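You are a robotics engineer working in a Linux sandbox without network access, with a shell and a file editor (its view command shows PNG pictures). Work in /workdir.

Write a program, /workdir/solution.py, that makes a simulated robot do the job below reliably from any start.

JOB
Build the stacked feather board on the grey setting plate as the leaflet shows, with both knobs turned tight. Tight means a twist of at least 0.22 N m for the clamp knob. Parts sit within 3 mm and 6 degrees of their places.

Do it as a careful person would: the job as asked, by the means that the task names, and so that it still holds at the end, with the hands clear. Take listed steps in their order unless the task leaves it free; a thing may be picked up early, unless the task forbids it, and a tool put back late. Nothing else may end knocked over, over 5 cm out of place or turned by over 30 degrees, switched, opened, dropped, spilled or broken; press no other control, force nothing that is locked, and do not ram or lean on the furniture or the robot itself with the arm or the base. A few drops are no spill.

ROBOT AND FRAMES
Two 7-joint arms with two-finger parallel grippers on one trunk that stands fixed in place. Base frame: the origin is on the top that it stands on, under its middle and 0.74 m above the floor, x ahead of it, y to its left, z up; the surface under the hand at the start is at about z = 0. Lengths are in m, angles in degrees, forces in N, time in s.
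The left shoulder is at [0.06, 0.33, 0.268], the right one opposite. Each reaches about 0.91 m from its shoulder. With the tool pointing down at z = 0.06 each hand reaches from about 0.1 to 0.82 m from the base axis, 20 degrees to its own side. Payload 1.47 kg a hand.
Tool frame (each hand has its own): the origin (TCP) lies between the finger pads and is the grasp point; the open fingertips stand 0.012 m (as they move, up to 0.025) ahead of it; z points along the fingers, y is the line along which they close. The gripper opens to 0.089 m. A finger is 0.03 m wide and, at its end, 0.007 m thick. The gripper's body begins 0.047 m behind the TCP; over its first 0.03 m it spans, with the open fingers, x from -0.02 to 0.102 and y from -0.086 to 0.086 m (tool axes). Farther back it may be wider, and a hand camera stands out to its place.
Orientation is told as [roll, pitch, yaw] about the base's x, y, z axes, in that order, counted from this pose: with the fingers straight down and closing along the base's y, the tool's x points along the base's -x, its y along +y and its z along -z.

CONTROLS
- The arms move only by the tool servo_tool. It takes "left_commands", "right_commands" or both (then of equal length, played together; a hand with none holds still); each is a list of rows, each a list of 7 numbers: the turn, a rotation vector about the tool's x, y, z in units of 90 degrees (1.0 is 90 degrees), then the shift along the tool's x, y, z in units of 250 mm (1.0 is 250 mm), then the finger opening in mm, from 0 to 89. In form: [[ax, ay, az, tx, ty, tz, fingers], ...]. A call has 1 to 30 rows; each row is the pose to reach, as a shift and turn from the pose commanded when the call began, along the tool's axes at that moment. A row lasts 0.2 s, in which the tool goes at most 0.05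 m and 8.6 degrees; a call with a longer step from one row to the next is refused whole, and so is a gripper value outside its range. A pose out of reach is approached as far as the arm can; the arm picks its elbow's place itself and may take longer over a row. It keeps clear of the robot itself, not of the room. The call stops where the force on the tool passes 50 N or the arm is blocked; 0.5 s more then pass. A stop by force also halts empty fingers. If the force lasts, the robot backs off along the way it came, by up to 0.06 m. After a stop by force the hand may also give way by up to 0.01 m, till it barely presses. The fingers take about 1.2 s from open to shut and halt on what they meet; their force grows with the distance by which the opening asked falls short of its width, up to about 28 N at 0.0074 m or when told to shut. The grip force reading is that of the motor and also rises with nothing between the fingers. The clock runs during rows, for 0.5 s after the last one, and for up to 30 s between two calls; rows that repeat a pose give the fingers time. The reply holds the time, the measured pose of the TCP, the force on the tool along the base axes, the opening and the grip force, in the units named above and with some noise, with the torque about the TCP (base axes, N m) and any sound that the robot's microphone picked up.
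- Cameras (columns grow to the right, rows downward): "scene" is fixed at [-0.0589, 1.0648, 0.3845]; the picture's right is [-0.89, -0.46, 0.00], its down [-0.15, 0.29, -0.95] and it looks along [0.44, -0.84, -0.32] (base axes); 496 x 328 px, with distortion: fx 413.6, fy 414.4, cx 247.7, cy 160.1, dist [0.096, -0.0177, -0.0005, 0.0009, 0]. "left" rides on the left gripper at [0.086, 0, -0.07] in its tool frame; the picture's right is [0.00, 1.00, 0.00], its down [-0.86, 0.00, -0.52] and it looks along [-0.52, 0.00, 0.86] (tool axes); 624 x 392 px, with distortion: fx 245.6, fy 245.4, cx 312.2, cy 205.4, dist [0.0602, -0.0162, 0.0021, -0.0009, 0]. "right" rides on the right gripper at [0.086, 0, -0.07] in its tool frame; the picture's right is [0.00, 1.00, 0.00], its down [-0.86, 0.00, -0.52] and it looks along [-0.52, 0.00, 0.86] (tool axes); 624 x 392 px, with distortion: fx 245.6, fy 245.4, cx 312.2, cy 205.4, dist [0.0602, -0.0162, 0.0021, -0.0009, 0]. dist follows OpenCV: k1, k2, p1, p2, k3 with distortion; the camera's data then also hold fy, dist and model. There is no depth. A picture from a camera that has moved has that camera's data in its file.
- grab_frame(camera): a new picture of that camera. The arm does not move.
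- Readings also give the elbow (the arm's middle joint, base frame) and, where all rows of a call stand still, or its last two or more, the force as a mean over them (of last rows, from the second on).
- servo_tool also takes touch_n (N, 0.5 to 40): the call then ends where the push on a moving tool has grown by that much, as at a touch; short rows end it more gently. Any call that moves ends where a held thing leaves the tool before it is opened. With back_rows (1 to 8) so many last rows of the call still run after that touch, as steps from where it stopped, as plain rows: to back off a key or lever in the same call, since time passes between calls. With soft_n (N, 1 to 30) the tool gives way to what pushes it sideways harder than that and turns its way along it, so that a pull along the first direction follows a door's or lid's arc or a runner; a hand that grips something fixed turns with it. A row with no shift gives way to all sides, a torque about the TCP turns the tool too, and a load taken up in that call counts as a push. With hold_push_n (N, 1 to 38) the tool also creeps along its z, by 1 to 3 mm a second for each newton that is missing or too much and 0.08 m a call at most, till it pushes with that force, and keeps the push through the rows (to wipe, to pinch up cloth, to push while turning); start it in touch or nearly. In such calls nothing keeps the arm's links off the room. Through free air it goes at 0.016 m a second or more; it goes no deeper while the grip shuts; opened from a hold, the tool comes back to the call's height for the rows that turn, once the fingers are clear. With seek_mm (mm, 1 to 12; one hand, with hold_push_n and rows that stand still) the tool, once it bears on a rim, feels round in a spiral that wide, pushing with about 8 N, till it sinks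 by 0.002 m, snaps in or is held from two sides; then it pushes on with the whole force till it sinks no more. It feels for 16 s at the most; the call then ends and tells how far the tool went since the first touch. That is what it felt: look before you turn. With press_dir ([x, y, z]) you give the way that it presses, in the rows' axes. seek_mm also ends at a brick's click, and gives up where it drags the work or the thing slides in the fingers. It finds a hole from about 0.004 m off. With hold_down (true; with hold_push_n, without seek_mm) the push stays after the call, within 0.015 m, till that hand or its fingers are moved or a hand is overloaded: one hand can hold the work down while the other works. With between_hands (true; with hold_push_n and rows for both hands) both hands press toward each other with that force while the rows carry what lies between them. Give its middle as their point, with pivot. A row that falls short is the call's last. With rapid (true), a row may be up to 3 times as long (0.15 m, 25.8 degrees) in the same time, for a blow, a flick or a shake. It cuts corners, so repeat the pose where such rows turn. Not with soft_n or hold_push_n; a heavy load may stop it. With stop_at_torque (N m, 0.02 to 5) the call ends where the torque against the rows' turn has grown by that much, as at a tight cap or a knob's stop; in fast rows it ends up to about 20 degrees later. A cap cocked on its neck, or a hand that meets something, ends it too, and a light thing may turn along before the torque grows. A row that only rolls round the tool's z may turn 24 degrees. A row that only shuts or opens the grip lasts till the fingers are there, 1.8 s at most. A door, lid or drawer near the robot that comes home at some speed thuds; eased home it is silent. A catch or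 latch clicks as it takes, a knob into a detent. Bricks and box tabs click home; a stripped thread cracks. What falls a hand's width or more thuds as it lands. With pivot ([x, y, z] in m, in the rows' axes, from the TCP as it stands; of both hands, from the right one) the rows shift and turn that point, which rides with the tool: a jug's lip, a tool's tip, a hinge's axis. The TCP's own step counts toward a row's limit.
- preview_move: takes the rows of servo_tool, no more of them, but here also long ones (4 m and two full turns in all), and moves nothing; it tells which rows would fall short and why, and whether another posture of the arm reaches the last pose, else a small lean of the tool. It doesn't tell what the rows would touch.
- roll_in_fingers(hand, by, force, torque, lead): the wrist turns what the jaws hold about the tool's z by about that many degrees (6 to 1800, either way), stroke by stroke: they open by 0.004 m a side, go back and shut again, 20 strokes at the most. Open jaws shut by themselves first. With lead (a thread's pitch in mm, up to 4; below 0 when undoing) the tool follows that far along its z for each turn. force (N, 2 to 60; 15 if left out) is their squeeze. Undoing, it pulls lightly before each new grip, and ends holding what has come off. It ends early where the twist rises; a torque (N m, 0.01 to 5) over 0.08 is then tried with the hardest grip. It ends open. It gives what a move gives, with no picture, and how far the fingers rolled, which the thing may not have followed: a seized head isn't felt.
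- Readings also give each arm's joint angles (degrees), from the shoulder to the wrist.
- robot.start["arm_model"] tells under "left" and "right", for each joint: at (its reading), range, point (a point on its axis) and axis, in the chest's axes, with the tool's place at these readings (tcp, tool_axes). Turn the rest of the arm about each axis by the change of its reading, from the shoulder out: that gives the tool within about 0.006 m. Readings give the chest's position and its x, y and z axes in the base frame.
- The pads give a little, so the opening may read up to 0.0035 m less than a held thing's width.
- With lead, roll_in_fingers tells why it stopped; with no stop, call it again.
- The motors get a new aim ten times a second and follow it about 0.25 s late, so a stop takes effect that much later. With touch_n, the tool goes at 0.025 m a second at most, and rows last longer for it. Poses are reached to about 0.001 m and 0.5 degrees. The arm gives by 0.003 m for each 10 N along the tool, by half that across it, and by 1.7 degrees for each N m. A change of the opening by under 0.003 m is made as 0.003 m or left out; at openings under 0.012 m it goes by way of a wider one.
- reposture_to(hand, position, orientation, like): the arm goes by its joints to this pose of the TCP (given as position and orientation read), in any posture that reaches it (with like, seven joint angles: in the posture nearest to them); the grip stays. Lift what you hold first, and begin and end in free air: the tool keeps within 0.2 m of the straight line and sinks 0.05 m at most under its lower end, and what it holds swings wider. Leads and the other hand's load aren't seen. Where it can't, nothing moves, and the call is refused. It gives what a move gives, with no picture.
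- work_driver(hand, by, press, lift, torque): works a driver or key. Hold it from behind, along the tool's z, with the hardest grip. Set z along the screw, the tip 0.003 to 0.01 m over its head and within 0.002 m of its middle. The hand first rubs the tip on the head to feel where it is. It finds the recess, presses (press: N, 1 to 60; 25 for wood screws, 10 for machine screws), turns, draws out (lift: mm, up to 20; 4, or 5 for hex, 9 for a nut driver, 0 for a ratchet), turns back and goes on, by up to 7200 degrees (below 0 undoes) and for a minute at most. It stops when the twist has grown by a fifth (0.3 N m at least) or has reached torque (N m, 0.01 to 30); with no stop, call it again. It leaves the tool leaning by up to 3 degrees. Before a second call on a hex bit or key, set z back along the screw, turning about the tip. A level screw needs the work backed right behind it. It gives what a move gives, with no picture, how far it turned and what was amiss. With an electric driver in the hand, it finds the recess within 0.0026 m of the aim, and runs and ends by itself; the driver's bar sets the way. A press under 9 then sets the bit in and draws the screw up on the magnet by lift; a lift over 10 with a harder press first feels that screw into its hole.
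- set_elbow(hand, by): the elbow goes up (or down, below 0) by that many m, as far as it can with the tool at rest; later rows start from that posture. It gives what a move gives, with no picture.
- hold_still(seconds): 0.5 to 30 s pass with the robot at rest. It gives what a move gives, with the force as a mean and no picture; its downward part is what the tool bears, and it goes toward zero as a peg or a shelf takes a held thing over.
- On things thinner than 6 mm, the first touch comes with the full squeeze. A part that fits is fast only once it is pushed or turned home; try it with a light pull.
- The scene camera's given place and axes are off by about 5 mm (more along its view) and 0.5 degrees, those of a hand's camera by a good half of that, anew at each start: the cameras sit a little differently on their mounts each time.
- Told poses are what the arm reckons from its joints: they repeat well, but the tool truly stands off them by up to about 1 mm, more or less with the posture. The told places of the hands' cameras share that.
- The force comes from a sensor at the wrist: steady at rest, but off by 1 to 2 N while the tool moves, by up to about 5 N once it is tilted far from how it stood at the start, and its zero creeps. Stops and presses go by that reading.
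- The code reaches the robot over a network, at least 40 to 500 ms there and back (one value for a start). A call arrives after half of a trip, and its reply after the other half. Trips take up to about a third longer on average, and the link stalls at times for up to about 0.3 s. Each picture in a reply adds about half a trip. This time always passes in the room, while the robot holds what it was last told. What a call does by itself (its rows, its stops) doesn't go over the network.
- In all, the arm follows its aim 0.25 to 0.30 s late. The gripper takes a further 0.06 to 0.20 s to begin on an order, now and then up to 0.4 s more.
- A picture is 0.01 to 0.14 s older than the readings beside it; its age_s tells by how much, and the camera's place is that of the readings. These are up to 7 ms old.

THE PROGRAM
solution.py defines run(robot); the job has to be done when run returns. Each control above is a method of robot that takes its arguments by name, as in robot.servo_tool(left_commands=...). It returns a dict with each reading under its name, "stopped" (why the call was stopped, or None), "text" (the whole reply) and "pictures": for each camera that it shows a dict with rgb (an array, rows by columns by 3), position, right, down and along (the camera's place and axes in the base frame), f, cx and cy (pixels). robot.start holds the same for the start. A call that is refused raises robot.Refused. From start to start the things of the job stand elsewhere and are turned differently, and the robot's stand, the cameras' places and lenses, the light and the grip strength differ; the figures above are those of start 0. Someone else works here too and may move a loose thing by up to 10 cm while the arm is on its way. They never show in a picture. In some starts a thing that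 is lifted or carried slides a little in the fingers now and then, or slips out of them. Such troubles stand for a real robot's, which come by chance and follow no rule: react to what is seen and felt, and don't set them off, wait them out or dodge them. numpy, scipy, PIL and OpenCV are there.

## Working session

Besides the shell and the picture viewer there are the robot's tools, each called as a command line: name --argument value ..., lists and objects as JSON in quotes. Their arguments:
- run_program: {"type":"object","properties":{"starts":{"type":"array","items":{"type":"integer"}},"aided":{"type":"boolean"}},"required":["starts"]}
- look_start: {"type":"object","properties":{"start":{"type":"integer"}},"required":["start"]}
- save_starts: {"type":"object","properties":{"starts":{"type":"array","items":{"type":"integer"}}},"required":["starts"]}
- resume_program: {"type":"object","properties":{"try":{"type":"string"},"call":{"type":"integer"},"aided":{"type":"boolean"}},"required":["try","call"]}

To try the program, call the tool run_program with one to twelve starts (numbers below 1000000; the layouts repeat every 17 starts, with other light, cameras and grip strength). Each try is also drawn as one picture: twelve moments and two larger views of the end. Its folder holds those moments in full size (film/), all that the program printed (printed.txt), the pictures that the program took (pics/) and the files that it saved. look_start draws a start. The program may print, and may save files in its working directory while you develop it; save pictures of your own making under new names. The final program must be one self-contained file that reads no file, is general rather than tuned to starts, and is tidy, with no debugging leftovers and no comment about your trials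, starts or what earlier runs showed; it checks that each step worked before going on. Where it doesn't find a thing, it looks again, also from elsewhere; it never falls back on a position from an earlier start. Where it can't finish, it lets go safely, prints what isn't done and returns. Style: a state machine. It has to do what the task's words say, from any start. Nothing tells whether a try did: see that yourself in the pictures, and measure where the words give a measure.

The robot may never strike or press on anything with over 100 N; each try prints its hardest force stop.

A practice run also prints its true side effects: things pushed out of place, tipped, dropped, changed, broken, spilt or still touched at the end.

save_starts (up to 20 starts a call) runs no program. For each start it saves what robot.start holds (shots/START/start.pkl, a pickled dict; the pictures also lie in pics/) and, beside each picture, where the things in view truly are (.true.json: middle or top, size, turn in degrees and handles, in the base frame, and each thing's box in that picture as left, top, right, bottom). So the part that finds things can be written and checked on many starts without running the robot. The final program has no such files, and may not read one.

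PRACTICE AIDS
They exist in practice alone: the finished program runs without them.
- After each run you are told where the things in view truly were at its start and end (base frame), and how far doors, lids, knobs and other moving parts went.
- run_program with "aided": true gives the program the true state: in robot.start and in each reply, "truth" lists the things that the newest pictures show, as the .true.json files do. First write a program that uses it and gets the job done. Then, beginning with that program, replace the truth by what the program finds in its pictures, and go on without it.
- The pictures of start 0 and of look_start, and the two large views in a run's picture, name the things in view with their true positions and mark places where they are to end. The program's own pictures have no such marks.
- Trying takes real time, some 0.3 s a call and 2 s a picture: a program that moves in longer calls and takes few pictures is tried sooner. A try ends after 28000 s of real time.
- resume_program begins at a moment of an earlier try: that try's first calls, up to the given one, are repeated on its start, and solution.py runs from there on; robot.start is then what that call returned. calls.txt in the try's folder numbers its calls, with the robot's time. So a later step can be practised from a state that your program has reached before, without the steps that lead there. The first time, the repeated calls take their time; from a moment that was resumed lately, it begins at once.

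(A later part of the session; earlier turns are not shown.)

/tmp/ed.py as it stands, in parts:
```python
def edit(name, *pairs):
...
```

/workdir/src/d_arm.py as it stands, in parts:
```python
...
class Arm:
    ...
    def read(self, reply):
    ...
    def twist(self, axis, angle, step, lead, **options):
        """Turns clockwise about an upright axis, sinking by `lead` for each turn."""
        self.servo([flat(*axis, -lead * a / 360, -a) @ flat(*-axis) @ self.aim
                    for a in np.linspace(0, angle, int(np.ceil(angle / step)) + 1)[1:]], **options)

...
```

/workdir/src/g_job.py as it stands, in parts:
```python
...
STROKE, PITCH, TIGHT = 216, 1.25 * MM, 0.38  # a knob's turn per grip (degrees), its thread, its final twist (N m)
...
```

```bash
cd /workdir && ls runs | tail -5 && cat dev/e5.py && grep -n "def screw" -A75 src/g_job.py
```

```text
040_start80
040_start81
040_start82
041_start69
042_start69

def gauge(self):
    for step in STEPS[-2:]:
        self.go_down_on(step, self.placed[step].pose, FITTING_HOLDS[KNOB], 0)
        arm, part, hold = self.plan[:3]
        arm.servo([arm.aim] * 3); idle = arm.moment[2]; f0 = arm.force
        y0 = yaw_of(arm.pose)
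        def note(tag):
            print("  %s %6.1f  M %5.2f  F %s gap %.1f %s" % (tag, wrap(y0 - yaw_of(arm.pose)), arm.moment[2] - idle, (arm.force - f0).round(1), arm.gap, arm.text[arm.text.find("sound"):][:60] if "sound" in arm.text else ""))
        arm.set_fingers(0); note("shut")
        for k in range(4):
            arm.servo([arm.aim] * 3); note("rest")
        for k in range(12):
            arm.twist(arm.aim[:2, 3], 0, 1, 0) if 0 else arm.servo([flat(*arm.aim[:2, 3], 0, a) @ flat(*-arm.aim[:2, 3]) @ arm.aim for a in (1.33, 2.67, 4)]); note("undo")
        for k in range(12 + (6 if step is STEPS[-2] else 25)):
            arm.twist(arm.aim[:2, 3], 4, 1.5, 0); note("do  ")
            if k > 9:
                arm.servo([arm.aim] * 3); note("  rest")
            if arm.moment[2] - idle > 1.1: break
        print(arm.text)
        arm.set_fingers(hold.opening); arm.rise(HOVER)
Job.gauge = gauge
732:    def screw(self):
733-        """One stroke on the knob, which ends early where the twist grows."""
734-        arm, part, hold = self.plan[:3]
735-        self.attempt += 1
736-        if self.attempt > 16:
737-            raise Fault("the knob does not get tight")
738-        idle, start = arm.moment[2], arm.aim
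739-        arm.set_fingers(0)
740-        self.check_grip()
741-        force = arm.force  #dbg
742-        arm.twist(arm.aim[:2, 3], STROKE, 8, PITCH, stop_at_torque=0.12)
743-        print("   stroke", arm.force - force, "%.2f" % arm.moment[2], round(arm.joints[6]), bool(arm.stopped)) if arm.stopped or self.attempt == 2 else 0  #dbg
744-        for _ in range(10 if arm.stopped else 0):
745-            arm.twist(arm.aim[:2, 3], 4, 1.5, 0)
746-            print("   %.2f" % (arm.moment[2] - idle), end="")  #dbg
747-            if arm.moment[2] - idle > TIGHT:
748-                self.slack.remove(self.plan.step)
749-                break
750-        part.pose = arm.aim @ inv(hold.frame)
751-        arm.set_fingers(hold.opening)
752-        if self.plan.step in self.slack:
753-            arm.roll(-36 * round((yaw_of(start) - yaw_of(arm.aim) + 18) % 360 / 36 - 0.5))
754-            return self.screw
755-        print("  z %.1f" % (part.pose[2, 3] / MM))  #dbg
756-        arm.rise(self.plan.place.hover[2, 3])
757-        return self.check
758-
759-    # ---- states: when something has gone wrong, and the end
760-
761-    def recover(self):
762-        """Brings the hand up and looks. A part that it still holds is put back where it came from;
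763-        one that could not be taken twice is examined, as it may not be standing upright."""
764-        if not self.plan:
765-            return self.choose
766-        arm, part, hold, pick = self.plan[:4]
767-        debug_look(self, arm, "recover")  #dbg
768-        if self.in_hand is not None and not self.holding():
769-            self.lose(part, arm.pose)
770-            self.in_hand = None
771-        elif self.in_hand is None and part.fallen:
772-            self.lose(part, part.pose)
773-        if self.in_hand is None and arm.opening < hold.width:
774-            arm.set_fingers(min(max(arm.gap + 10, hold.opening), 89))
775-        arm.rise(HOVER)
776-        if self.in_hand is None:
777-            self.bench.update(arm.look(), arm.pose[:2, 3], 0.16)
778-            self.plan = None
779-            if self.tries["taking", part] > 1 and part in self.bench.loose:
780-                self.lose(part, part.pose)
781-                self.sighted = Part(part.shape, part.pose, fallen=True)
782-                return self.examine
783-            return self.choose
784-        self.plan = self.plan._replace(place=pick, target=pick.goal @ inv(hold.frame), step=None)
785-        return self.carry
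786-
787-    def give_up(self):
788-        """Sets down what is still held, draws the hand clear and says what is left to do."""
789-        with contextlib.suppress(Fault, self.robot.Refused):
790-            if self.plan:
791-                arm = self.plan.arm
792-                if self.in_hand is not None and self.holding():
793-                    arm.feel(raised(arm.aim, -(arm.pose @ self.in_hand)[2, 3]), 3)
794-                arm.set_fingers(min(arm.gap + 12, 89))
795-                arm.rise(HOVER)
796-        print("Not done:", ", ".join(step.shape.name for step in self.steps_left))
797-
798-    def finish(self):
799-        for arm in self.crew:
800-            if arm not in self.parked:
801-                self.park(arm)
802-        print("The feather board is built.")
803-
804-
805-def run(robot):
806-    job = Job(robot)
807-    job.run(job.seek_plate)
```

resume_program --try "040_start78" --call 600 --aided true

```text
start 78: the program ran to its end; ended at 1191 s after 138 calls; force stops 0; side effects: none; picture: runs/043_start78/film.png
truly, at the start (base frame, m): mitre bar middle [0.447, 0.592, 0.045], turned -88.0 degrees; feather board body middle [0.154, 0.808, 0.01], turned -102.0 degrees; feather middle [0.372, 0.345, 0.008], turned -22.0 degrees; feather middle [0.147, 0.598, 0.008], turned -100.0 degrees; feather middle [0.44, 0.289, 0.008], turned -116.0 degrees; feather middle [0.305, 0.222, 0.008], turned -23.0 degrees; feather middle [0.164, 0.483, 0.008], turned -155.0 degrees; feather board body middle [0.39, 0.837, 0.01], turned -105.0 degrees; feather middle [0.142, 0.267, 0.008], turned 178.0 degrees; feather middle [0.441, 0.113, 0.008], turned -109.0 degrees; feather middle [0.536, 0.175, 0.008], turned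 78.0 degrees; feather middle [0.35, 0.095, 0.008], turned 175.0 degrees; feather middle [0.254, 0.355, 0.008], turned -103.0 degrees; spacer middle [0.222, 0.508, 0.014], turned 93.0 degrees; spacer middle [0.492, 0.643, 0.014], turned 178.0 degrees; clamp knob middle [0.483, 0.415, 0.013], turned 88.0 degrees
truly, at the end (base frame, m): mitre bar middle [0.35, 0.57, 0.053], turned -90.0 degrees; feather board body middle [0.343, 0.57, 0.074], turned -90.0 degrees; feather middle [0.288, 0.506, 0.029], turned -91.0 degrees; feather middle [0.289, 0.57, 0.029], turned -91.0 degrees; feather middle [0.289, 0.602, 0.029], turned -91.0 degrees; feather middle [0.29, 0.633, 0.076], turned -91.0 degrees; feather middle [0.29, 0.537, 0.076], turned -91.0 degrees; feather board body middle [0.343, 0.57, 0.028], turned -90.0 degrees; feather middle [0.29, 0.506, 0.076], turned -92.0 degrees; feather middle [0.288, 0.538, 0.029], turned -91.0 degrees; feather middle [0.29, 0.602, 0.076], turned -91.0 degrees; feather middle [0.289, 0.634, 0.029], turned -91.0 degrees; feather middle [0.289, 0.57, 0.076], turned -91.0 degrees; spacer middle [0.35, 0.648, 0.051], turned 91.0 degrees; clamp knob middle [0.35, 0.649, 0.096], turned 86.0 degrees; clamp knob middle [0.351, 0.492, 0.096], turned 2.0 degrees
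```

```bash
cd /workdir && cat runs/043_start78/log.txt | cut -c1-200
```

```text
  shut   -0.1  M -0.16  F [-0.5 -0.2  1.4] gap 42.0 
  rest   -0.1  M  0.14  F [-0.3 -0.4  2.6] gap 42.0 
  rest   -0.1  M -0.15  F [-0.2 -0.4  2.7] gap 42.0 
  rest   -0.1  M  0.20  F [-0.2 -0.3  2.7] gap 42.0 
  rest   -0.1  M -0.12  F [-0.  -0.4  2.6] gap 42.0 
  undo   -3.3  M -0.20  F [-1.7  1.2 -0.1] gap 42.0 
  undo   -7.4  M -0.33  F [-2.1 -0.3  0.4] gap 42.0 
  undo  -11.5  M -0.26  F [-2.3 -0.2  0.7] gap 42.0 
  undo  -15.8  M -0.20  F [-0.2 -0.1  0.2] gap 42.0 
  undo  -19.5  M -0.07  F [-0.8 -0.5  2.4] gap 42.0 
  undo  -23.6  M -0.10  F [-1.1 -0.4  2.6] gap 42.0 
  undo  -27.7  M -0.08  F [-0.8 -0.5  2.5] gap 42.0 
  undo  -31.7  M -0.06  F [-0.7 -0.6  2.4] gap 42.0 
  undo  -35.8  M -0.06  F [-0.3 -0.3  2.5] gap 42.0 
  undo  -39.8  M -0.06  F [-0.4 -0.6  2.1] gap 42.0 
  undo  -43.7  M -0.05  F [-0.7 -0.6  2.6] gap 42.0 
  undo  -47.7  M -0.04  F [-0.3 -0.9  2.6] gap 42.0 
  do    -44.3  M  0.04  F [-0.4 -0.9  2.5] gap 42.0 
  do    -40.3  M  0.04  F [-0.6 -0.9  2.2] gap 42.0 
  do    -36.3  M  0.05  F [-0.5 -1.   2.5] gap 42.0 
  do    -32.3  M  0.06  F [-0.1 -1.   2.7] gap 42.0 
  do    -28.2  M  0.08  F [-0.4 -0.5  2.2] gap 42.0 
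  do    -24.4  M  0.11  F [-0.3 -0.8  2.6] gap 42.0 
  do    -20.1  M  0.15  F [0.4 0.2 0.3] gap 42.0 
  do    -16.5  M  0.18  F [ 0.5 -0.1 -0. ] gap 42.0 
  do    -12.5  M  0.20  F [ 1.  -0.1 -0. ] gap 42.0 
  do     -8.4  M  0.36  F [ 0.   0.4 -0. ] gap 42.0 
  do     -4.5  M  0.40  F [-0.2  0.6  0.1] gap 42.0 
    rest   -4.2  M  0.24  F [ 0.1  0.3 -0. ] gap 42.0 
  do     -0.7  M  0.40  F [1.  0.3 0.1] gap 42.0 
    rest   -0.4  M  0.07  F [ 0.8  0.4 -0.1] gap 42.0 
  do      3.5  M  0.32  F [ 1.1 -0.   0.3] gap 41.6 
    rest    3.8  M  0.05  F [ 1.  -0.   0.2] gap 41.6 
  do      7.5  M  0.25  F [ 0.8 -0.1  0.1] gap 41.3 
    rest    7.8  M  0.18  F [0.8 0.2 0.2] gap 40.9 
  do     11.6  M  0.34  F [ 1.4  0.3 -0.2] gap 40.3 
    rest   11.9  M  0.11  F [1.2 0.3 0.2] gap 40.3 
  do     15.1  M  0.49  F [ 1.1 -0.5  2.6] gap 39.9 
    rest   15.6  M  0.15  F [ 0.9 -0.5  2.7] gap 39.9 
  do     19.2  M  0.56  F [0.2 0.7 0.6] gap 39.9 
    rest   19.6  M  0.03  F [ 0.4 -0.2  0.2] gap 39.9 
  do     23.1  M  0.37  F [ 1.1 -0.8  0.1] gap 40.3 
    rest   23.5  M  0.11  F [ 0.1 -0.2  0.3] gap 40.3 
t: 1077.5
left_position: [0.3505, 0.6472, 0.117]
left_orientation: [-0.1, 0.0, -149.5]
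left_ft_force: [0.3, -0.4, 0.1]
left_mean force: [-0.39, -0.13, 0.31]
left_moment: [0.24, 0.03, 0.1]
left_opening: 0.0403
left_finger_force: 23.7
left_joint angles: [-41.9, 1.9, -5.6, 134.6, 0.1, 43.4, -17.1]
left_elbow: [0.1029, 0.375, 0.5589]
right_position: [0.3186, -0.6611, 0.2998]
right_orientation: [0.0, -0.1, 127.9]
right_ft_force: [0.7, 0.0, 0.1]
right_mean force: [0.78, -0.05, 0.2]
right_moment: [-0.01, 0.1, 0.02]
right_opening: 0.0889
right_finger_force: 0.0
right_joint angles: [-49.2, -11.3, -2.5, 117.1, -0.5, 74.3, 0.5]
right_elbow: [0.0541, -0.3271, 0.5659]
left joints allow a turn about the tool's z of: [150.0, -190.0]
chest position: [-0.0001, -0.0002, 0.2679]
chest axes: [[1.0, 0.0, 0.0], [0.0, 1.0, 0.0], [0.0, 0.0, 1.0]]
  shut   -0.0  M -0.09  F [ 0.  -0.1  0.4] gap 42.0 
  rest   -0.0  M  0.06  F [-0.1 -0.   0.7] gap 42.0 
  rest   -0.0  M  0.09  F [-0.1  0.1  0.5] gap 42.0 
  rest   -0.0  M  0.04  F [-0.1 -0.   0.5] gap 42.0 
  rest   -0.0  M -0.01  F [-0.1 -0.   0.4] gap 42.0 
  undo   -3.4  M -0.38  F [ 0.6 -0.8  0.2] gap 42.0 
  undo   -7.6  M -0.08  F [-0.4  0.5 -0.4] gap 42.0 
  undo  -11.4  M -0.25  F [ 0.4 -1.1  1.3] gap 42.0 
  undo  -15.7  M -0.04  F [-0.   0.8  0. ] gap 42.0 
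  undo  -19.7  M -0.05  F [-0.2 -0.3  0. ] gap 42.0 
  undo  -23.7  M -0.08  F [-0.2  0.3  0.1] gap 42.0 
  undo  -27.6  M -0.08  F [ 0.2  0.3 -0.2] gap 42.0 
  undo  -31.9  M -0.06  F [ 0.2 -0.6  0.2] gap 42.0 
  undo  -35.9  M -0.06  F [0.2 0.1 0.3] gap 42.0 
  undo  -39.7  M -0.05  F [0.2 0.1 0. ] gap 42.0 
  undo  -43.9  M -0.05  F [ 0.  -0.2  0.3] gap 42.0 
  undo  -47.9  M -0.03  F [-0.   0.3  0.1] gap 42.0 
  do    -44.0  M  0.03  F [-0.   0.1  0. ] gap 42.0 
  do    -40.2  M  0.03  F [-0.2 -0.  -0.1] gap 42.0 
  do    -35.8  M -0.05  F [-0.  -0.  -0.1] gap 42.0 
  do    -32.1  M  0.05  F [ 0.   0.4 -0.1] gap 42.0 
  do    -28.0  M  0.06  F [ 0.2  0.7 -0.1] gap 42.0 
  do    -24.2  M  0.12  F [ 0.2 -0.1 -0.1] gap 42.0 
  do    -20.2  M  0.13  F [0.2 0.2 0. ] gap 42.0 
  do    -16.1  M  0.14  F [-0.8  0.5 -0.2] gap 42.0 
  do    -12.3  M  0.27  F [-1.2  0.6 -0.3] gap 42.0 
  do     -8.4  M  0.26  F [ 0.2  0.1 -0.1] gap 42.0 
  do     -4.4  M  0.40  F [-0.2  0.5 -0.1] gap 42.0 
    rest   -4.0  M  0.03  F [ 0.1  0.2 -0.1] gap 42.0 
  do     -0.7  M  0.34  F [-0.  -0.  -0.1] gap 41.6 
    rest   -0.4  M  0.31  F [-0.2  0.2  0.2] gap 41.6 
  do      3.5  M  0.27  F [-2.8  2.3  0.9] gap 41.3 
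    rest    3.9  M  0.01  F [-1.2  1.   0.4] gap 41.3 
  do      7.6  M  0.24  F [-1.6  2.5 -0.2] gap 40.3 
    rest    7.8  M  0.17  F [-1.7  2.3 -0.1] gap 40.3 
  do     11.3  M  0.41  F [ 0.6 -0.3  0.1] gap 39.9 
    rest   11.9  M  0.18  F [0.5 0.2 0.3] gap 39.9 
  do     15.1  M  0.41  F [0.  0.3 0.5] gap 39.9 
    rest   15.6  M  0.13  F [0.2 0.2 0.4] gap 39.9 
  do     19.2  M  0.31  F [ 0.2 -0.7  0.1] gap 39.9 
    rest   19.6  M  0.44  F [0.1 0.2 0.3] gap 40.3 
  do     22.6  M  0.68  F [-1.   3.7 -0.3] gap 40.3 
    rest   23.2  M  0.55  F [-1.2  3.3  0.1] gap 40.3 
  do     26.9  M  0.56  F [-0.4 -1.3  0.3] gap 40.3 
    rest   27.4  M  0.38  F [-0.  -0.4  0. ] gap 40.3 
  do     30.7  M  0.80  F [-3.2 -1.1  1.7] gap 40.9 
    rest   31.2  M  0.56  F [-3.3 -0.9  1.4] gap 40.9 
  do     34.9  M  0.57  F [-3.4  1.1  0.8] gap 41.3 
    rest   35.2  M  0.31  F [-3.4  1.   0.9] gap 41.3 
  do     38.9  M  0.67  F [-0.2 -0.3  0. ] gap 41.6 
    rest   39.3  M  0.56  F [-0.3 -0.2  0. ] gap 41.6 
  do     43.1  M  0.62  F [ 0.4 -0.9  0. ] gap 42.0 
    rest   43.4  M  0.39  F [ 0.8 -1.   0.1] gap 42.0 
  do     47.3  M  0.53  F [-1.8 -2.   0.5] gap 42.0 
    rest   47.6  M  0.43  F [-1.5 -2.2  0.6] gap 42.0 
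  do     51.3  M  0.40  F [ 0.8 -4.1  2.2] gap 42.0 
    rest   51.6  M  0.22  F [ 0.7 -2.5  0.3] gap 42.0 
  do     55.3  M  0.39  F [ 0.  -0.4 -0.3] gap 41.6 
    rest   55.4  M  0.32  F [ 0.  -0.4 -0. ] gap 41.6 
  do     59.8  M  0.27  F [ 0.8 -2.3 -0.1] gap 41.3 
    rest   59.9  M  0.26  F [ 0.7 -2.2  0. ] gap 41.3 
  do     63.7  M  0.27  F [ 0.2 -0.9  0.5] gap 40.9 
    rest   63.8  M  0.16  F [ 0.4 -0.9  0.4] gap 40.3 
  do     67.0  M  0.56  F [-1.  -4.   1.1] gap 39.9 
    rest   67.4  M  0.24  F [-2.  -2.3  1.2] gap 39.9 
  do     70.8  M  0.62  F [ 2.2 -4.4  0.5] gap 40.9 
    rest   71.1  M  0.49  F [ 2.2 -4.3  0.3] gap 40.9 
  do     75.0  M  0.60  F [ 2.4 -3.4 -0.2] gap 41.3 
    rest   75.3  M  0.47  F [ 2.5 -3.4 -0.1] gap 41.3 
  do     78.9  M  0.68  F [ 0.8  1.6 -0.3] gap 41.6 
    rest   79.3  M  0.46  F [0.2 2.1 0. ] gap 41.6 
  do     83.1  M  0.57  F [-0.6  2.1 -0.2] gap 42.0 
    rest   83.5  M  0.28  F [-0.4 -0.1  0.4] gap 42.0 
  do     87.2  M  0.55  F [0.6 3.  0. ] gap 42.0 
    rest   87.4  M  0.33  F [0.6 2.9 0. ] gap 42.0 
  do     91.2  M  0.47  F [ 0.4 -0.   0. ] gap 42.0 
    rest   91.5  M  0.22  F [0.7 0.1 0.3] gap 42.0 
  do     95.3  M  0.36  F [-0.6  1.2  0.5] gap 41.6 
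    rest   95.6  M  0.14  F [-0.2  1.5  0.7] gap 41.6 
  do     99.4  M  0.28  F [ 3.2  1.8 -0.3] gap 41.3 
    rest   99.5  M  0.29  F [ 3.2  1.8 -0.4] gap 41.3 
t: 1188.5
left_position: [0.3497, 0.4926, 0.1165]
left_orientation: [-0.2, 0.1, 98.5]
left_ft_force: [3.0, 2.0, -0.5]
left_mean force: [2.96, 2.01, -0.3]
left_moment: [-0.1, -0.01, 0.28]
left_opening: 0.0413
left_finger_force: 26.2
left_joint angles: [-12.7, -17.1, -17.2, 154.0, -7.1, 42.5, -105.4]
left_elbow: [0.019, 0.337, 0.5629]
right_position: [0.3187, -0.6608, 0.2997]
right_orientation: [0.0, -0.1, 127.9]
right_ft_force: [0.9, -0.3, 0.1]
right_mean force: [0.96, -0.3, 0.25]
right_moment: [0.05, 0.11, 0.02]
right_opening: 0.0889
right_finger_force: 0.1
right_joint angles: [-49.2, -11.4, -2.5, 117.2, -0.5, 74.3, 0.6]
right_elbow: [0.0541, -0.3271, 0.5659]
left joints allow a turn about the tool's z of: [110.0, -330.0]
chest position: [-0.0001, -0.0002, 0.2679]
chest axes: [[1.0, 0.0, 0.0], [0.0, 1.0, 0.0], [0.0, 0.0, 1.0]]
```

```bash
cd /workdir && grep -n "TIGHT\|STROKE" src/*.py && python - <<'EOF'
exec(open('/workdir/dev/ed.py').read())
edit('g_job.py',
'''        for _ in range(10 if arm.stopped else 0):
            arm.twist(arm.aim[:2, 3], 4, 1.5, 0)
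            print("   %.2f" % (arm.moment[2] - idle), end="")  #dbg
            if arm.moment[2] - idle > TIGHT:
''',
'''        twists = []
        for _ in range(12 if arm.stopped else 0):
            arm.twist(arm.aim[:2, 3], 4, 1.5, 0)
            twists.append(arm.moment[2] - idle)
            print("   %.2f" % twists[-1], end="")  #dbg
            if len(twists) >= 4 and np.mean(twists[-4:]) > TIGHT:
''',
'''        """One stroke on the knob, which ends early where the twist grows."""
''',
'''        """One stroke on the knob, which ends early where the twist grows. From there it is turned
        in small steps till the twist, averaged as the jaws chatter on the lobes, is high enough."""
''')
EOF
sed -n 690,735p src/g_job.py; grep -n "def twist" -A22 src/d_arm.py
```

```text
src/g_job.py:10:STROKE, PITCH, TIGHT = 216, 1.25 * MM, 0.38  # a knob's turn per grip (degrees), its thread, its final twist (N m)
src/g_job.py:223:        wrist = -arm.chain.wrist_sense * STROKE / 2 if step.shape is KNOB else 0
src/g_job.py:703:        arm.twist((arm.pose @ self.in_hand)[:2, 3], STROKE / 2, 8, PITCH)
src/g_job.py:719:        arm.roll(-STROKE / 2)
src/g_job.py:742:        arm.twist(arm.aim[:2, 3], STROKE, 8, PITCH, stop_at_torque=0.12)
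src/g_job.py:747:            if arm.moment[2] - idle > TIGHT:
            raise Fault(f"the {part.shape.name} is not in its seat")
        if part.shape is BAR:
            part.pose = self.seat(step) @ flat(*np.clip((inv(self.seat(step)) @ part.pose)[:2, 3], -BAR_PLAY, BAR_PLAY))
        return self.choose

    # ---- states: turning a knob

    def start_thread(self):
        """Sets the knob on the thread and turns it on a little."""
        arm, part, hold, _, _, _, step = self.plan
        if not arm.feel(raised(arm.aim, -0.008), 3, 0.002):
            raise Fault("the knob does not meet its thread")
        print("   knob z %.1f" % ((arm.pose @ self.in_hand)[2, 3] / MM), arm.joints)  #dbg
        arm.twist((arm.pose @ self.in_hand)[:2, 3], STROKE / 2, 8, PITCH)
        self.check_grip()
        part.pose, self.in_hand = arm.pose @ self.in_hand, None
        self.build_in(step, part)
        self.slack.add(step)
        arm.set_fingers(hold.opening)
        return self.find_axis

    def regain_knob(self):
        self.go_down_on(self.step, self.placed[self.step].pose, FITTING_HOLDS[KNOB], 0)
        return self.find_axis

    def find_axis(self):
        """Sees the knob's brass ring from two sides and centres the open hand on it."""
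        arm, part = self.plan[:2]
        views = [arm.look()]
        arm.roll(-STROKE / 2)
        views.append(arm.look())
        found = fit([(view, KNOB_RING) for view in views], part.pose, (2, 2, 2, 0, 0, 0), (9, 7, 5, 3, 2))
        print("   axis", (found.pose[:3, 3] - part.pose[:3, 3]) / MM, found.pose[:3, 3] / MM, "%.2f" % found.match)  #dbg
        debug_save(self, views[0], "axis", held=found.pose)  #dbg
        if found.match < 0.3:
            raise Fault("the knob is not seen on its stud")
        part.pose = found.pose
        arm.settle(pose(found.pose[:3, 3] - apply(arm.aim, inv(self.plan.hold.frame)[:3, 3])) @ arm.aim,
                   np.zeros(3), 0.25 * MM)
        self.attempt = 0
        return self.screw

    def screw(self):
        """One stroke on the knob, which ends early where the twist grows. From there it is turned
        in small steps till the twist, averaged as the jaws chatter on the lobes, is high enough."""
        arm, part, hold = self.plan[:3]
220:    def twist(self, axis, angle, step, lead, **options):
221-        """Turns clockwise about an upright axis, sinking by `lead` for each turn."""
222-        self.servo([flat(*axis, -lead * a / 360, -a) @ flat(*-axis) @ self.aim
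223-                    for a in np.linspace(0, angle, int(np.ceil(angle / step)) + 1)[1:]], **options)
224-
225-    def roll(self, angle):
226-        """Rolls the empty hand about its own axis."""
227-        self.servo([self.aim @ pose(turn=(0, 0, a)) for a in np.linspace(0, angle, int(abs(angle) / 20) + 2)[1:]])
228-
229-    def can_glide(self, goal):
230-        return "fall short" not in self.robot.preview_move(**self.rows(self.line(goal, 0.03)))["text"]
231-
232-    def can_reach(self, goal):
233-        text = self.robot.preview_move(**self.rows([goal]))["text"]  #dbg
234-        print("   preview", text[:260]) if "no clear posture" in text else 0  #dbg
235-        return "no clear posture" not in self.robot.preview_move(**self.rows([goal]))["text"]
236-
237-    def set_fingers(self, opening):
238-        self.opening = float(opening)
239-        self.servo([self.aim] * 2)
240-
241-    def reposture(self, joints, goal):
242-        angles = Rotation.from_matrix((goal @ DOWN)[:3, :3]).as_euler("xyz", degrees=True)
```

```bash
cd /workdir && sed -i 's/216, 1.25 \* MM, 0.38  #/216, 1.25 * MM, 0.34  #/' src/g_job.py && python build.py final && wc solution.py && sed -n 1,420p solution.py
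```

```text
2032 lines
  2032  12790 103202 solution.py
"""Builds the stacked feather board on the grey setting plate.

The leaflet's order: the mitre bar into the groove, a body over its studs, five feathers, two spacers,
the second body, five more feathers, and the two clamp knobs turned tight.

The parts are found and measured by fitting their outlines to the pictures of the hands' cameras.
The work is done by the state machine `Job`:

    seek_plate -> survey -> choose -> approach -> take -> carry -> line_up -> enter -> lower -> check -> choose
    a knob:                       ... enter -> start_thread -> find_axis -> screw -> check
    a part that is hard to get:   ... carry -> set_down -> choose
    a body that lies askew:       choose -> square_up -> check
    a part that is missing:       choose -> search, hunt -> examine -> choose
    any fault:                    recover -> choose; after too many, give_up
    nothing left to do:           choose -> finish
"""

import collections
import contextlib
import copy
import functools
import itertools

import cv2
import numpy as np
from scipy import ndimage
from scipy.spatial.transform import Rotation

MM = 0.001
UP = np.array([0.0, 0.0, 1.0])
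DOWN = np.diag([-1.0, 1.0, -1.0, 1.0])


# ------------------------------------------------------------------ frames (4 x 4 matrices)

def pose(position=(0, 0, 0), turn=(0, 0, 0)):
    """The frame at a position, turned by a rotation vector in degrees."""
    T = np.eye(4)
    T[:3, :3] = cv2.Rodrigues(np.radians(np.array(turn, float)))[0]
    T[:3, 3] = position
    return T


def flat(x, y, z=0.0, yaw=0.0):
    return pose((x, y, z), (0, 0, yaw))


def raised(T, height):
    return flat(0, 0, height) @ T


def swing(direction, to):
    """The shortest turn that takes one direction to another."""
    axis = np.cross(direction, to) + (1e-9, 0, 0)
    return pose(turn=axis / norm(axis) * np.degrees(np.arctan2(norm(axis), np.dot(direction, to))))


def inv(T):
    return np.linalg.inv(T)


def apply(T, points):
    return np.asarray(points, float) @ T[:3, :3].T + T[:3, 3]


def turn_of(T):
    return Rotation.from_matrix(T[:3, :3]).as_rotvec(degrees=True)


def yaw_of(T):
    return np.degrees(np.arctan2(T[1, 0], T[0, 0]))


def tilt_of(T):
    return np.degrees(np.arccos(min(1.0, abs(T[2, 2]))))


def wrap(angle, period=360.0):
    return (angle + period / 2) % period - period / 2


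def norm(v):
    return np.linalg.norm(v, axis=-1)


def apart(A, B):
    """The level distance between two frames."""
    return norm(A[:2, 3] - B[:2, 3])


# ------------------------------------------------------------------ outlines (in mm)

def oblong(width, depth, radius=0.0, x=0.0, y=0.0):
    """The corners of a rectangle with rounded corners, counterclockwise."""
    points = []
    for k, (sx, sy) in enumerate(((1, 1), (-1, 1), (-1, -1), (1, -1))):
        for a in np.radians(90 * k + np.linspace(0, 90, 6 if radius else 1)):
            points.append((x + sx * (width / 2 - radius) + radius * np.cos(a),
                           y + sy * (depth / 2 - radius) + radius * np.sin(a)))
    return np.array(points)


def circle(radius, x=0.0, y=0.0):
    a = np.radians(np.arange(0, 360, 7.5))
    return np.column_stack([x + radius * np.cos(a), y + radius * np.sin(a)])


def lift(outline, z):
    """An outline in mm as points in m at the height z (mm)."""
    return np.column_stack([outline, np.full(len(outline), z)]) * MM


def rim(outline, z, step, hole=False):
    """Samples along the edge of a level face: rows of position and direction out of the face."""
    a, b = outline, np.roll(outline, -1, axis=0)
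    length = norm(b - a)
    end = np.cumsum(length)
    at = np.arange(step / 2, end[-1], step)
    i = np.searchsorted(end, at)
    along = (b - a)[i] / length[i, None]
    points = b[i] - along * (end[i] - at)[:, None]
    outward = np.column_stack([along[:, 1], -along[:, 0], np.zeros(len(i))]) * (-1 if hole else 1)
    directions = (b - a) / np.maximum(length, 1e-9)[:, None]
    corners = a[(directions * np.roll(directions, 1, axis=0)).sum(1) < 0.7]
    clear = np.all(norm(points[:, None] - corners[None]) > 1.2, axis=1)
    return np.hstack([lift(points, z), outward])[clear]


# ------------------------------------------------------------------ the parts
# A part's frame lies in its underside. Seen from the feathers' side, x runs to the right and y away.

class Shape:
    """A part as its top face: outline and holes in mm, with the bulk that the hands must avoid."""

    def __init__(self, name, outline, height, holes=(), period=360, grain=1.5, bulk=(), yaws=None):
        self.name, self.outline, self.holes = name, np.array(outline, float), list(holes)
        self.height, self.period, self.grain = height * MM, period, grain * MM
        self.edges = np.vstack([rim(self.outline, height, grain * 0.8)]
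                               + [rim(hole, height, grain * 0.8, True) for hole in holes])
        self.radius = norm(self.outline).max() * MM
        self.bulk = list(bulk)
        self.yaws = yaws or range(0, max(period, 1), 4 if self.radius > 0.05 else 8)


def block(x, y, z, width, depth, height, yaw=0.0, rounding=0.0):
    """A box given in mm by its middle and size: its frame, half sizes and the rounding around it."""
    return flat(x * MM, y * MM, z * MM, yaw), np.array([width, depth, height]) * MM / 2, rounding * MM


STUD_X = (-78.0, 78.0)
STUD_TOP = 89 * MM
POCKET_X = (-56.0, -24.0, 8.0, 40.0, 72.0)
GROOVE = flat(0, 15 * MM, 9 * MM)

PLATE = Shape("plate", oblong(229.6, 139.6), 18,
              [oblong(191.2, 20.3, 0, 0, 15)] + [circle(3.1, x, y) for x in (-105, 105) for y in (-59, 59)], 360, 4,
              [block(0, 0, 9, 230, 140, 18)], range(-178, 0, 4))
LEAFLET = Shape("leaflet", oblong(420, 60, 0, 0, 30), 0, (), 360, 5,
                [(pose((0, 0.078, 0.133), (60, 0, 0)), np.array([0.21, 0.155, 0.0]), 0.008),
                 block(0, 135, 45, 420, 115, 90, 0, 8)], range(-120, -58, 2))
BAR = Shape("mitre bar", oblong(189.7, 18.7), 9, (), 180, 2,
            [block(0, 0, 4.5, 190, 19, 9)] + [block(x, 0, 45, 0, 0, 82, 0, 4) for x in STUD_X])
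BODY = Shape("body", np.vstack([oblong(190, 97, 10, 0, -0.5)[:12], oblong(190, 97, 3, 0, -0.5)[12:18],
                                [(x + dx, y) for x in POCKET_X
                                 for dx, y in ((-5.1, -49), (-8.8, -35.6), (8.8, -35.6), (5.1, -49))],
                                oblong(190, 97, 3, 0, -0.5)[18:]]), 19,
             [oblong(104, 42, 8, 0, 5)] + [oblong(9, 21, 4.49, x) for x in STUD_X], 360, 2.5,
             [block(0, 37, 9.5, 190, 22, 19), block(0, -32.5, 9.5, 190, 33, 19),
              block(-73.5, -0.5, 9.5, 43, 97, 19), block(73.5, -0.5, 9.5, 43, 97, 19)])
FEATHER = Shape("feather", [(8, 13), (-8, 13), (-4.5, 0), (-4.5, -2), (-24.1, -36), (-15.1, -36),
                            (4.5, -2), (4.5, 0)], 16, (), 360, 1.2,
                [block(0, 6, 8, 14, 14, 16), block(-9.8, -19, 8, 8, 42, 16, -30)])
SPACER = Shape("spacer", circle(14), 28, [circle(4.35)], 0, 1.2, [block(0, 0, 14, 0, 0, 0, 0, 17)])
_LOBES = np.radians(np.arange(0, 360, 4))
KNOB = Shape("knob", (19.5 + 2.4 * np.cos(5 * _LOBES))[:, None]
             * np.column_stack([np.cos(_LOBES), np.sin(_LOBES)]), 25, [circle(6.2)], 72, 1.2,
             [block(0, 0, 14, 16, 16, 0, 0, 13)])
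KNOB_RING = rim(KNOB.holes[0], 25, 0.6)
KNOB_ON_ITS_HEAD = np.vstack([rim(KNOB.outline, 13, 0.96), rim(KNOB.holes[0], 25, 0.96, True)])
NEEDED = {BAR: 1, BODY: 2, FEATHER: 10, SPACER: 2, KNOB: 2}


# ------------------------------------------------------------------ the hand

def tip_reach(opening):
    """How far the fingertips stand ahead of the TCP at an opening in mm."""
    return np.sqrt(0.055 ** 2 - (opening * MM / 2 - 0.009) ** 2) - 0.030


def finger_boxes(opening):
    """Corners of boxes around the fingers and their links in the tool's frame."""
    half, tip = opening * MM / 2, tip_reach(opening)
    return [np.array(list(itertools.product((-0.0165, 0.0165), (side * (half + inner), side * (half + outer)),
                                            (tip - low, tip - high))))
            for side in (1, -1)
            for inner, outer, low, high in ((-0.001, 0.008, -0.001, 0.04), (0.0, 0.015, 0.011, 0.04),
                                            (-0.002, 0.024, 0.036, 0.06), (0.0, 0.05, 0.055, 0.085))]


# ------------------------------------------------------------------ pictures

def camera_frame(picture):
    T = np.eye(4)
    axes = np.column_stack([picture["right"], picture["down"], picture["along"]])
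    T[:3, :3] = Rotation.from_matrix(axes).as_matrix()
    T[:3, 3] = picture["position"]
    return T


class View:
    """A picture of a hand's camera, with the tool's pose and a mask of what is hidden in it."""

    def __init__(self, picture, tool, mount, opening):
        self.rgb = picture["rgb"].astype(np.float32)
        self.focal = np.array([picture["f"], picture["fy"]])
        self.centre = np.array([picture["cx"], picture["cy"]])
        self.dist = picture["dist"]
        self.tool, self.mount = tool, mount
        self.hidden = self.covered([apply(tool, box) for box in finger_boxes(opening)], 3)
        self.hidden[:3] = self.hidden[-3:] = self.hidden[:, :3] = self.hidden[:, -3:] = True

    @property
    def camera(self):
        return self.tool @ self.mount

    def tint(self):
        return against_wood(self.rgb)

    def pixels(self, points):
        """Where points given in the camera's frame show; those far outside the view go off the picture."""
        depth = np.maximum(points[..., 2], 0.003)
        x, y = np.clip(points[..., 0] / depth, -1.9, 1.9), np.clip(points[..., 1] / depth, -1.5, 1.5)
        k1, k2, p1, p2, k3 = self.dist
        r2 = x * x + y * y
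        k = 1 + r2 * (k1 + r2 * (k2 + r2 * k3))
        return np.stack([x * k + 2 * p1 * x * y + p2 * (r2 + 2 * x * x),
                         y * k + 2 * p2 * x * y + p1 * (r2 + 2 * y * y)], -1) * self.focal + self.centre

    def project(self, points):
        return self.pixels(apply(inv(self.camera), points))

    def colours(self, pixels):
        grid = pixels.astype(np.float32)
        return np.maximum(cv2.remap(self.rgb, grid[..., 0], grid[..., 1], cv2.INTER_CUBIC), 0)

    def shows(self, pixels):
        rows, columns = self.hidden.shape
        return ~self.hidden[np.clip(pixels[..., 1].round(), 0, rows - 1).astype(int),
                            np.clip(pixels[..., 0].round(), 0, columns - 1).astype(int)]

    def covered(self, solids, margin):
        """The pixels that convex solids cover, each given by its corners."""
        cover = np.zeros(self.rgb.shape[:2], np.uint8)
        for corners in solids:
            hull = cv2.convexHull(self.project(corners).round().astype(np.int32))
            cv2.fillConvexPoly(cover, hull, 1)
            cv2.polylines(cover, [hull], True, 1, max(2 * margin, 1))
        return cover > 0

    def showing(self, solids):
        """The pixels whose rays meet one of the solids above the table."""
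        rows, columns = self.hidden.shape
        pixels = np.stack(np.meshgrid(np.arange(0.5, columns, 2), np.arange(0.5, rows, 2)), -1)
        distorted = ((pixels - self.centre) / self.focal).reshape(-1, 1, 2)
        rays = cv2.undistortPoints(distorted, np.eye(3), np.array(self.dist))
        rays, eye = cv2.convertPointsToHomogeneous(rays)[:, 0] @ self.camera[:3, :3].T, self.camera[:3, 3]
        met = solids.meet(eye, rays, eye[2] / np.maximum(-rays[:, 2], 0.01))
        return met.reshape(pixels.shape[:2]).repeat(2, 0).repeat(2, 1)

    def without(self, pixels):
        view = copy.copy(self)
        view.hidden = self.hidden | pixels
        return view


# ------------------------------------------------------------------ fitting edges

def trace_edges(view, in_camera, edges, reach, broad):
    """Searches across each edge sample for the place where the face's colour ends.

    A broad face ends at the first other colour, so that the fringe of its shadow is not taken for it.
    Returns the pixels found, the search directions, which samples are in sight and which were found."""
    points = apply(in_camera, edges[:, :3])
    outward = edges[:, 3:] @ in_camera[:3, :3].T
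    at = view.pixels(points)
    along = view.pixels(points + 1e-4 * np.cross(in_camera[:3, 2], outward)) - at
    along /= np.maximum(norm(along), 1e-9)[:, None]
    across = np.column_stack([along[:, 1], -along[:, 0]])
    across *= np.sign(((view.pixels(points + 1e-4 * outward) - at) * across).sum(1))[:, None]
    seen = view.shows(at - reach * across) & view.shows(at + reach * across)
    if seen.sum() < 5:
        return at, across, seen, np.zeros_like(seen)
    steps = np.arange(-reach - 3, reach + 3.1, 0.5)
    line = at[:, None] + across[:, None] * steps[:, None]
    profile = sum(view.colours(line + k * along[:, None]) for k in (-1, 0, 1)) / 3
    change = norm(profile[:, 7:-3] - profile[:, 3:-7])
    inner, steps = np.log(profile[:, :-10] + 8), steps[5:-5]
    within = max(0, len(steps) // 2 - 3)
    unlike = norm(inner - np.median(inner[seen, within], axis=0))
    if broad:
        unlike[:, within:] = np.maximum.accumulate(unlike[:, within:], axis=1)
    merit = np.sqrt(change) * np.exp(-0.5 * (unlike / 0.45) ** 2 - 0.5 * (steps / reach) ** 2)
    row, i = np.arange(len(at)), merit[:, 1:-1].argmax(1) + 1
    for _ in range(3):
        i = np.clip(i + (change[row, i + 1] > change[row, i]) - (change[row, i - 1] > change[row, i]),
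                    1, len(steps) - 2)
    before, peak, after = change[row, i - 1], change[row, i], change[row, i + 1]
    offset = steps[i] + 0.25 * np.clip((before - after) / np.minimum(before - 2 * peak + after, -1e-6), -2, 2)
    return at + across * offset[:, None], across, seen, seen & (peak > 9) & (np.abs(offset) < reach)


def align(sightings, place, count, reaches, broad):
    """Finds the `count` unknowns, each of unit spread, that lay edge models on their pictures.

    sightings are pairs of a view and edges; place(x) gives for each the model's frame in the camera's.
    Returns the unknowns, the share of the edge in sight and the share of that which matches."""
    x = np.zeros(count)
    for reach in reaches:
        traced = [trace_edges(view, T, edges, reach, broad) for (view, edges), T in zip(sightings, place(x))]

        def misfit(y):
            return np.concatenate([((view.pixels(apply(T, edges[found, :3])) - at[found]) * across[found]).sum(1)
                                   for (view, edges), T, (at, across, _, found)
                                   in zip(sightings, place(y), traced)])

        for _ in range(3):
            error = misfit(x)
            slope = np.column_stack([(misfit(x + 0.01 * e) - error) / 0.01 for e in np.eye(count)])
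            weight = 1 / (1 + (error / (0.2 * reach)) ** 2) ** 1.5 / 0.6 ** 2
            x = x - np.linalg.solve(slope.T @ (slope * weight[:, None]) + np.eye(count),
                                    slope.T @ (weight * error) + x)
    seen = np.concatenate([t[2] for t in traced])
    return x, seen.mean(), (np.abs(misfit(x)) < 0.7).sum() / max(seen.sum(), 8)


Fit = collections.namedtuple("Fit", "pose seen match")


def fit(sightings, guess, spread, reaches=(5, 3, 2, 1.5), axes=np.eye(4), broad=False):
    """Refines a pose; spread says how far it may be off along (mm) and about (degrees) axes that ride with it."""
    spread = np.array(spread, float)
    free = np.flatnonzero(spread)
    to_cameras = [inv(view.camera) for view, _ in sightings]

    def moved(x):
        change = np.zeros(6)
        change[free] = x * spread[free]
        return guess @ axes @ pose(change[:3] * MM, change[3:]) @ inv(axes)

    x, seen, match = align(sightings, lambda y: [T @ moved(y) for T in to_cameras], len(free), reaches, broad)
    return Fit(moved(x), seen, match)


def facing(view, T, edges):
    """Which edge samples of a part at T lie on a side that is turned toward the camera."""
    return ((apply(inv(T), view.camera[:3, 3]) - edges[:, :3]) * edges[:, 3:]).sum(1) > 0


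def silhouette(view, shape, T):
    """The edges along which a held part stands out.

    Those of a feather's head or a spacer are the far ones of its top and the near ones above its lead-in."""
    if shape is KNOB:
        return [KNOB_RING]
    if shape not in (FEATHER, SPACER):
        return [shape.edges]
    top, low = (rim(shape.outline, z, 0.6) for z in (shape.height / MM, 1.6 * (shape is FEATHER)))
    head, near = (top[:, 1] > 0) | (shape is SPACER), facing(view, T, top)
    return [top[head & ~near], low[head & near]]


# ------------------------------------------------------------------ finding parts on the table

def between(value, low, high, soft):
    return np.clip(np.minimum(value - low, high - value) / soft + 0.5, 0, 1)


def colour_range(*bounds):
    """A test of how well tints lie within bounds, each given as low, high and softness."""
    return lambda *tint: np.prod([between(value, *bound) for value, bound in zip(tint, bounds)], axis=0)


WOOD = colour_range((-0.7, 0.3, 0.01), (-0.06, 0.06, 0.01), (-0.09, 0.09, 0.01))
PAPER = colour_range((-0.25, 2, 0.01), (0.06, 0.3, 0.01), (0.1, 0.45, 0.01))
GREY = colour_range((-1.2, -0.1, 0.2), (0.03, 0.4, 0.05), (0.13, 0.5, 0.08))
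BLACK = colour_range((-5, -0.8, 0.3), (-0.1, 0.4, 0.1))
LOOKS = {  # a part's colour, and the least stencil score and edge match at which it counts as found
    PLATE: (GREY, 0.7, 0.3),
    BAR: (colour_range((-0.4, 0.8, 0.15), (0.03, 0.3, 0.05), (0.13, 0.45, 0.08)), 0.6, 0.6),
    BODY: (colour_range((-5, 5, 1), (0.42, 3, 0.2), (0.0, 0.45, 0.1)), 0.33, 0.55),
    FEATHER: (colour_range((0.08, 0.9, 0.14), (0.04, 0.2, 0.05), (0.0, 0.18, 0.05)), 0.33, 0.86),
    SPACER: (colour_range((-0.15, 0.8, 0.2), (0.06, 0.3, 0.05), (0.16, 0.45, 0.08)), 0.33, 0.75),
    KNOB: (lambda *tint: np.maximum(BLACK(*tint), GREY(*tint)), 0.33, 0.55),
}


def tints(rgb):
    """Lightness, green over red and blue over green, as logarithms."""
    log = np.log(rgb + 4)
    return np.stack([log.mean(-1), log[..., 1] - log[..., 0], log[..., 2] - log[..., 1]], -1)


def against_wood(rgb):
    """The picture's tints less those of the bare table near each pixel."""
    tint = tints(cv2.GaussianBlur(rgb, (0, 0), 0.6))
    small = cv2.resize(tint, None, fx=0.25, fy=0.25, interpolation=cv2.INTER_AREA)
    warmth = -small[..., 1] - small[..., 2]
    lit = (small[..., 0] > 3.9) & (warmth < 0.85)
    usual = np.median(small[lit & (warmth >= np.percentile(warmth[lit], 93) - 0.1)], axis=0)
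    bare = ((np.abs(small[..., 1] - usual[1]) < 0.065) & (np.abs(small[..., 2] - usual[2]) < 0.08)
            & (small[..., 0] > usual[0] - 0.7)).astype(np.float32)
    total, weight = 1e-5 * usual, 1e-5
    for width, share in ((7, 1), (25, 0.03)):
        total = total + share * cv2.GaussianBlur(small * bare[..., None], (0, 0), width)
        weight = weight + share * cv2.GaussianBlur(bare, (0, 0), width)[..., None]
    return tint - cv2.resize((total / weight).astype(np.float32), tint.shape[1::-1])


def plan_view(view, image, cells):
```

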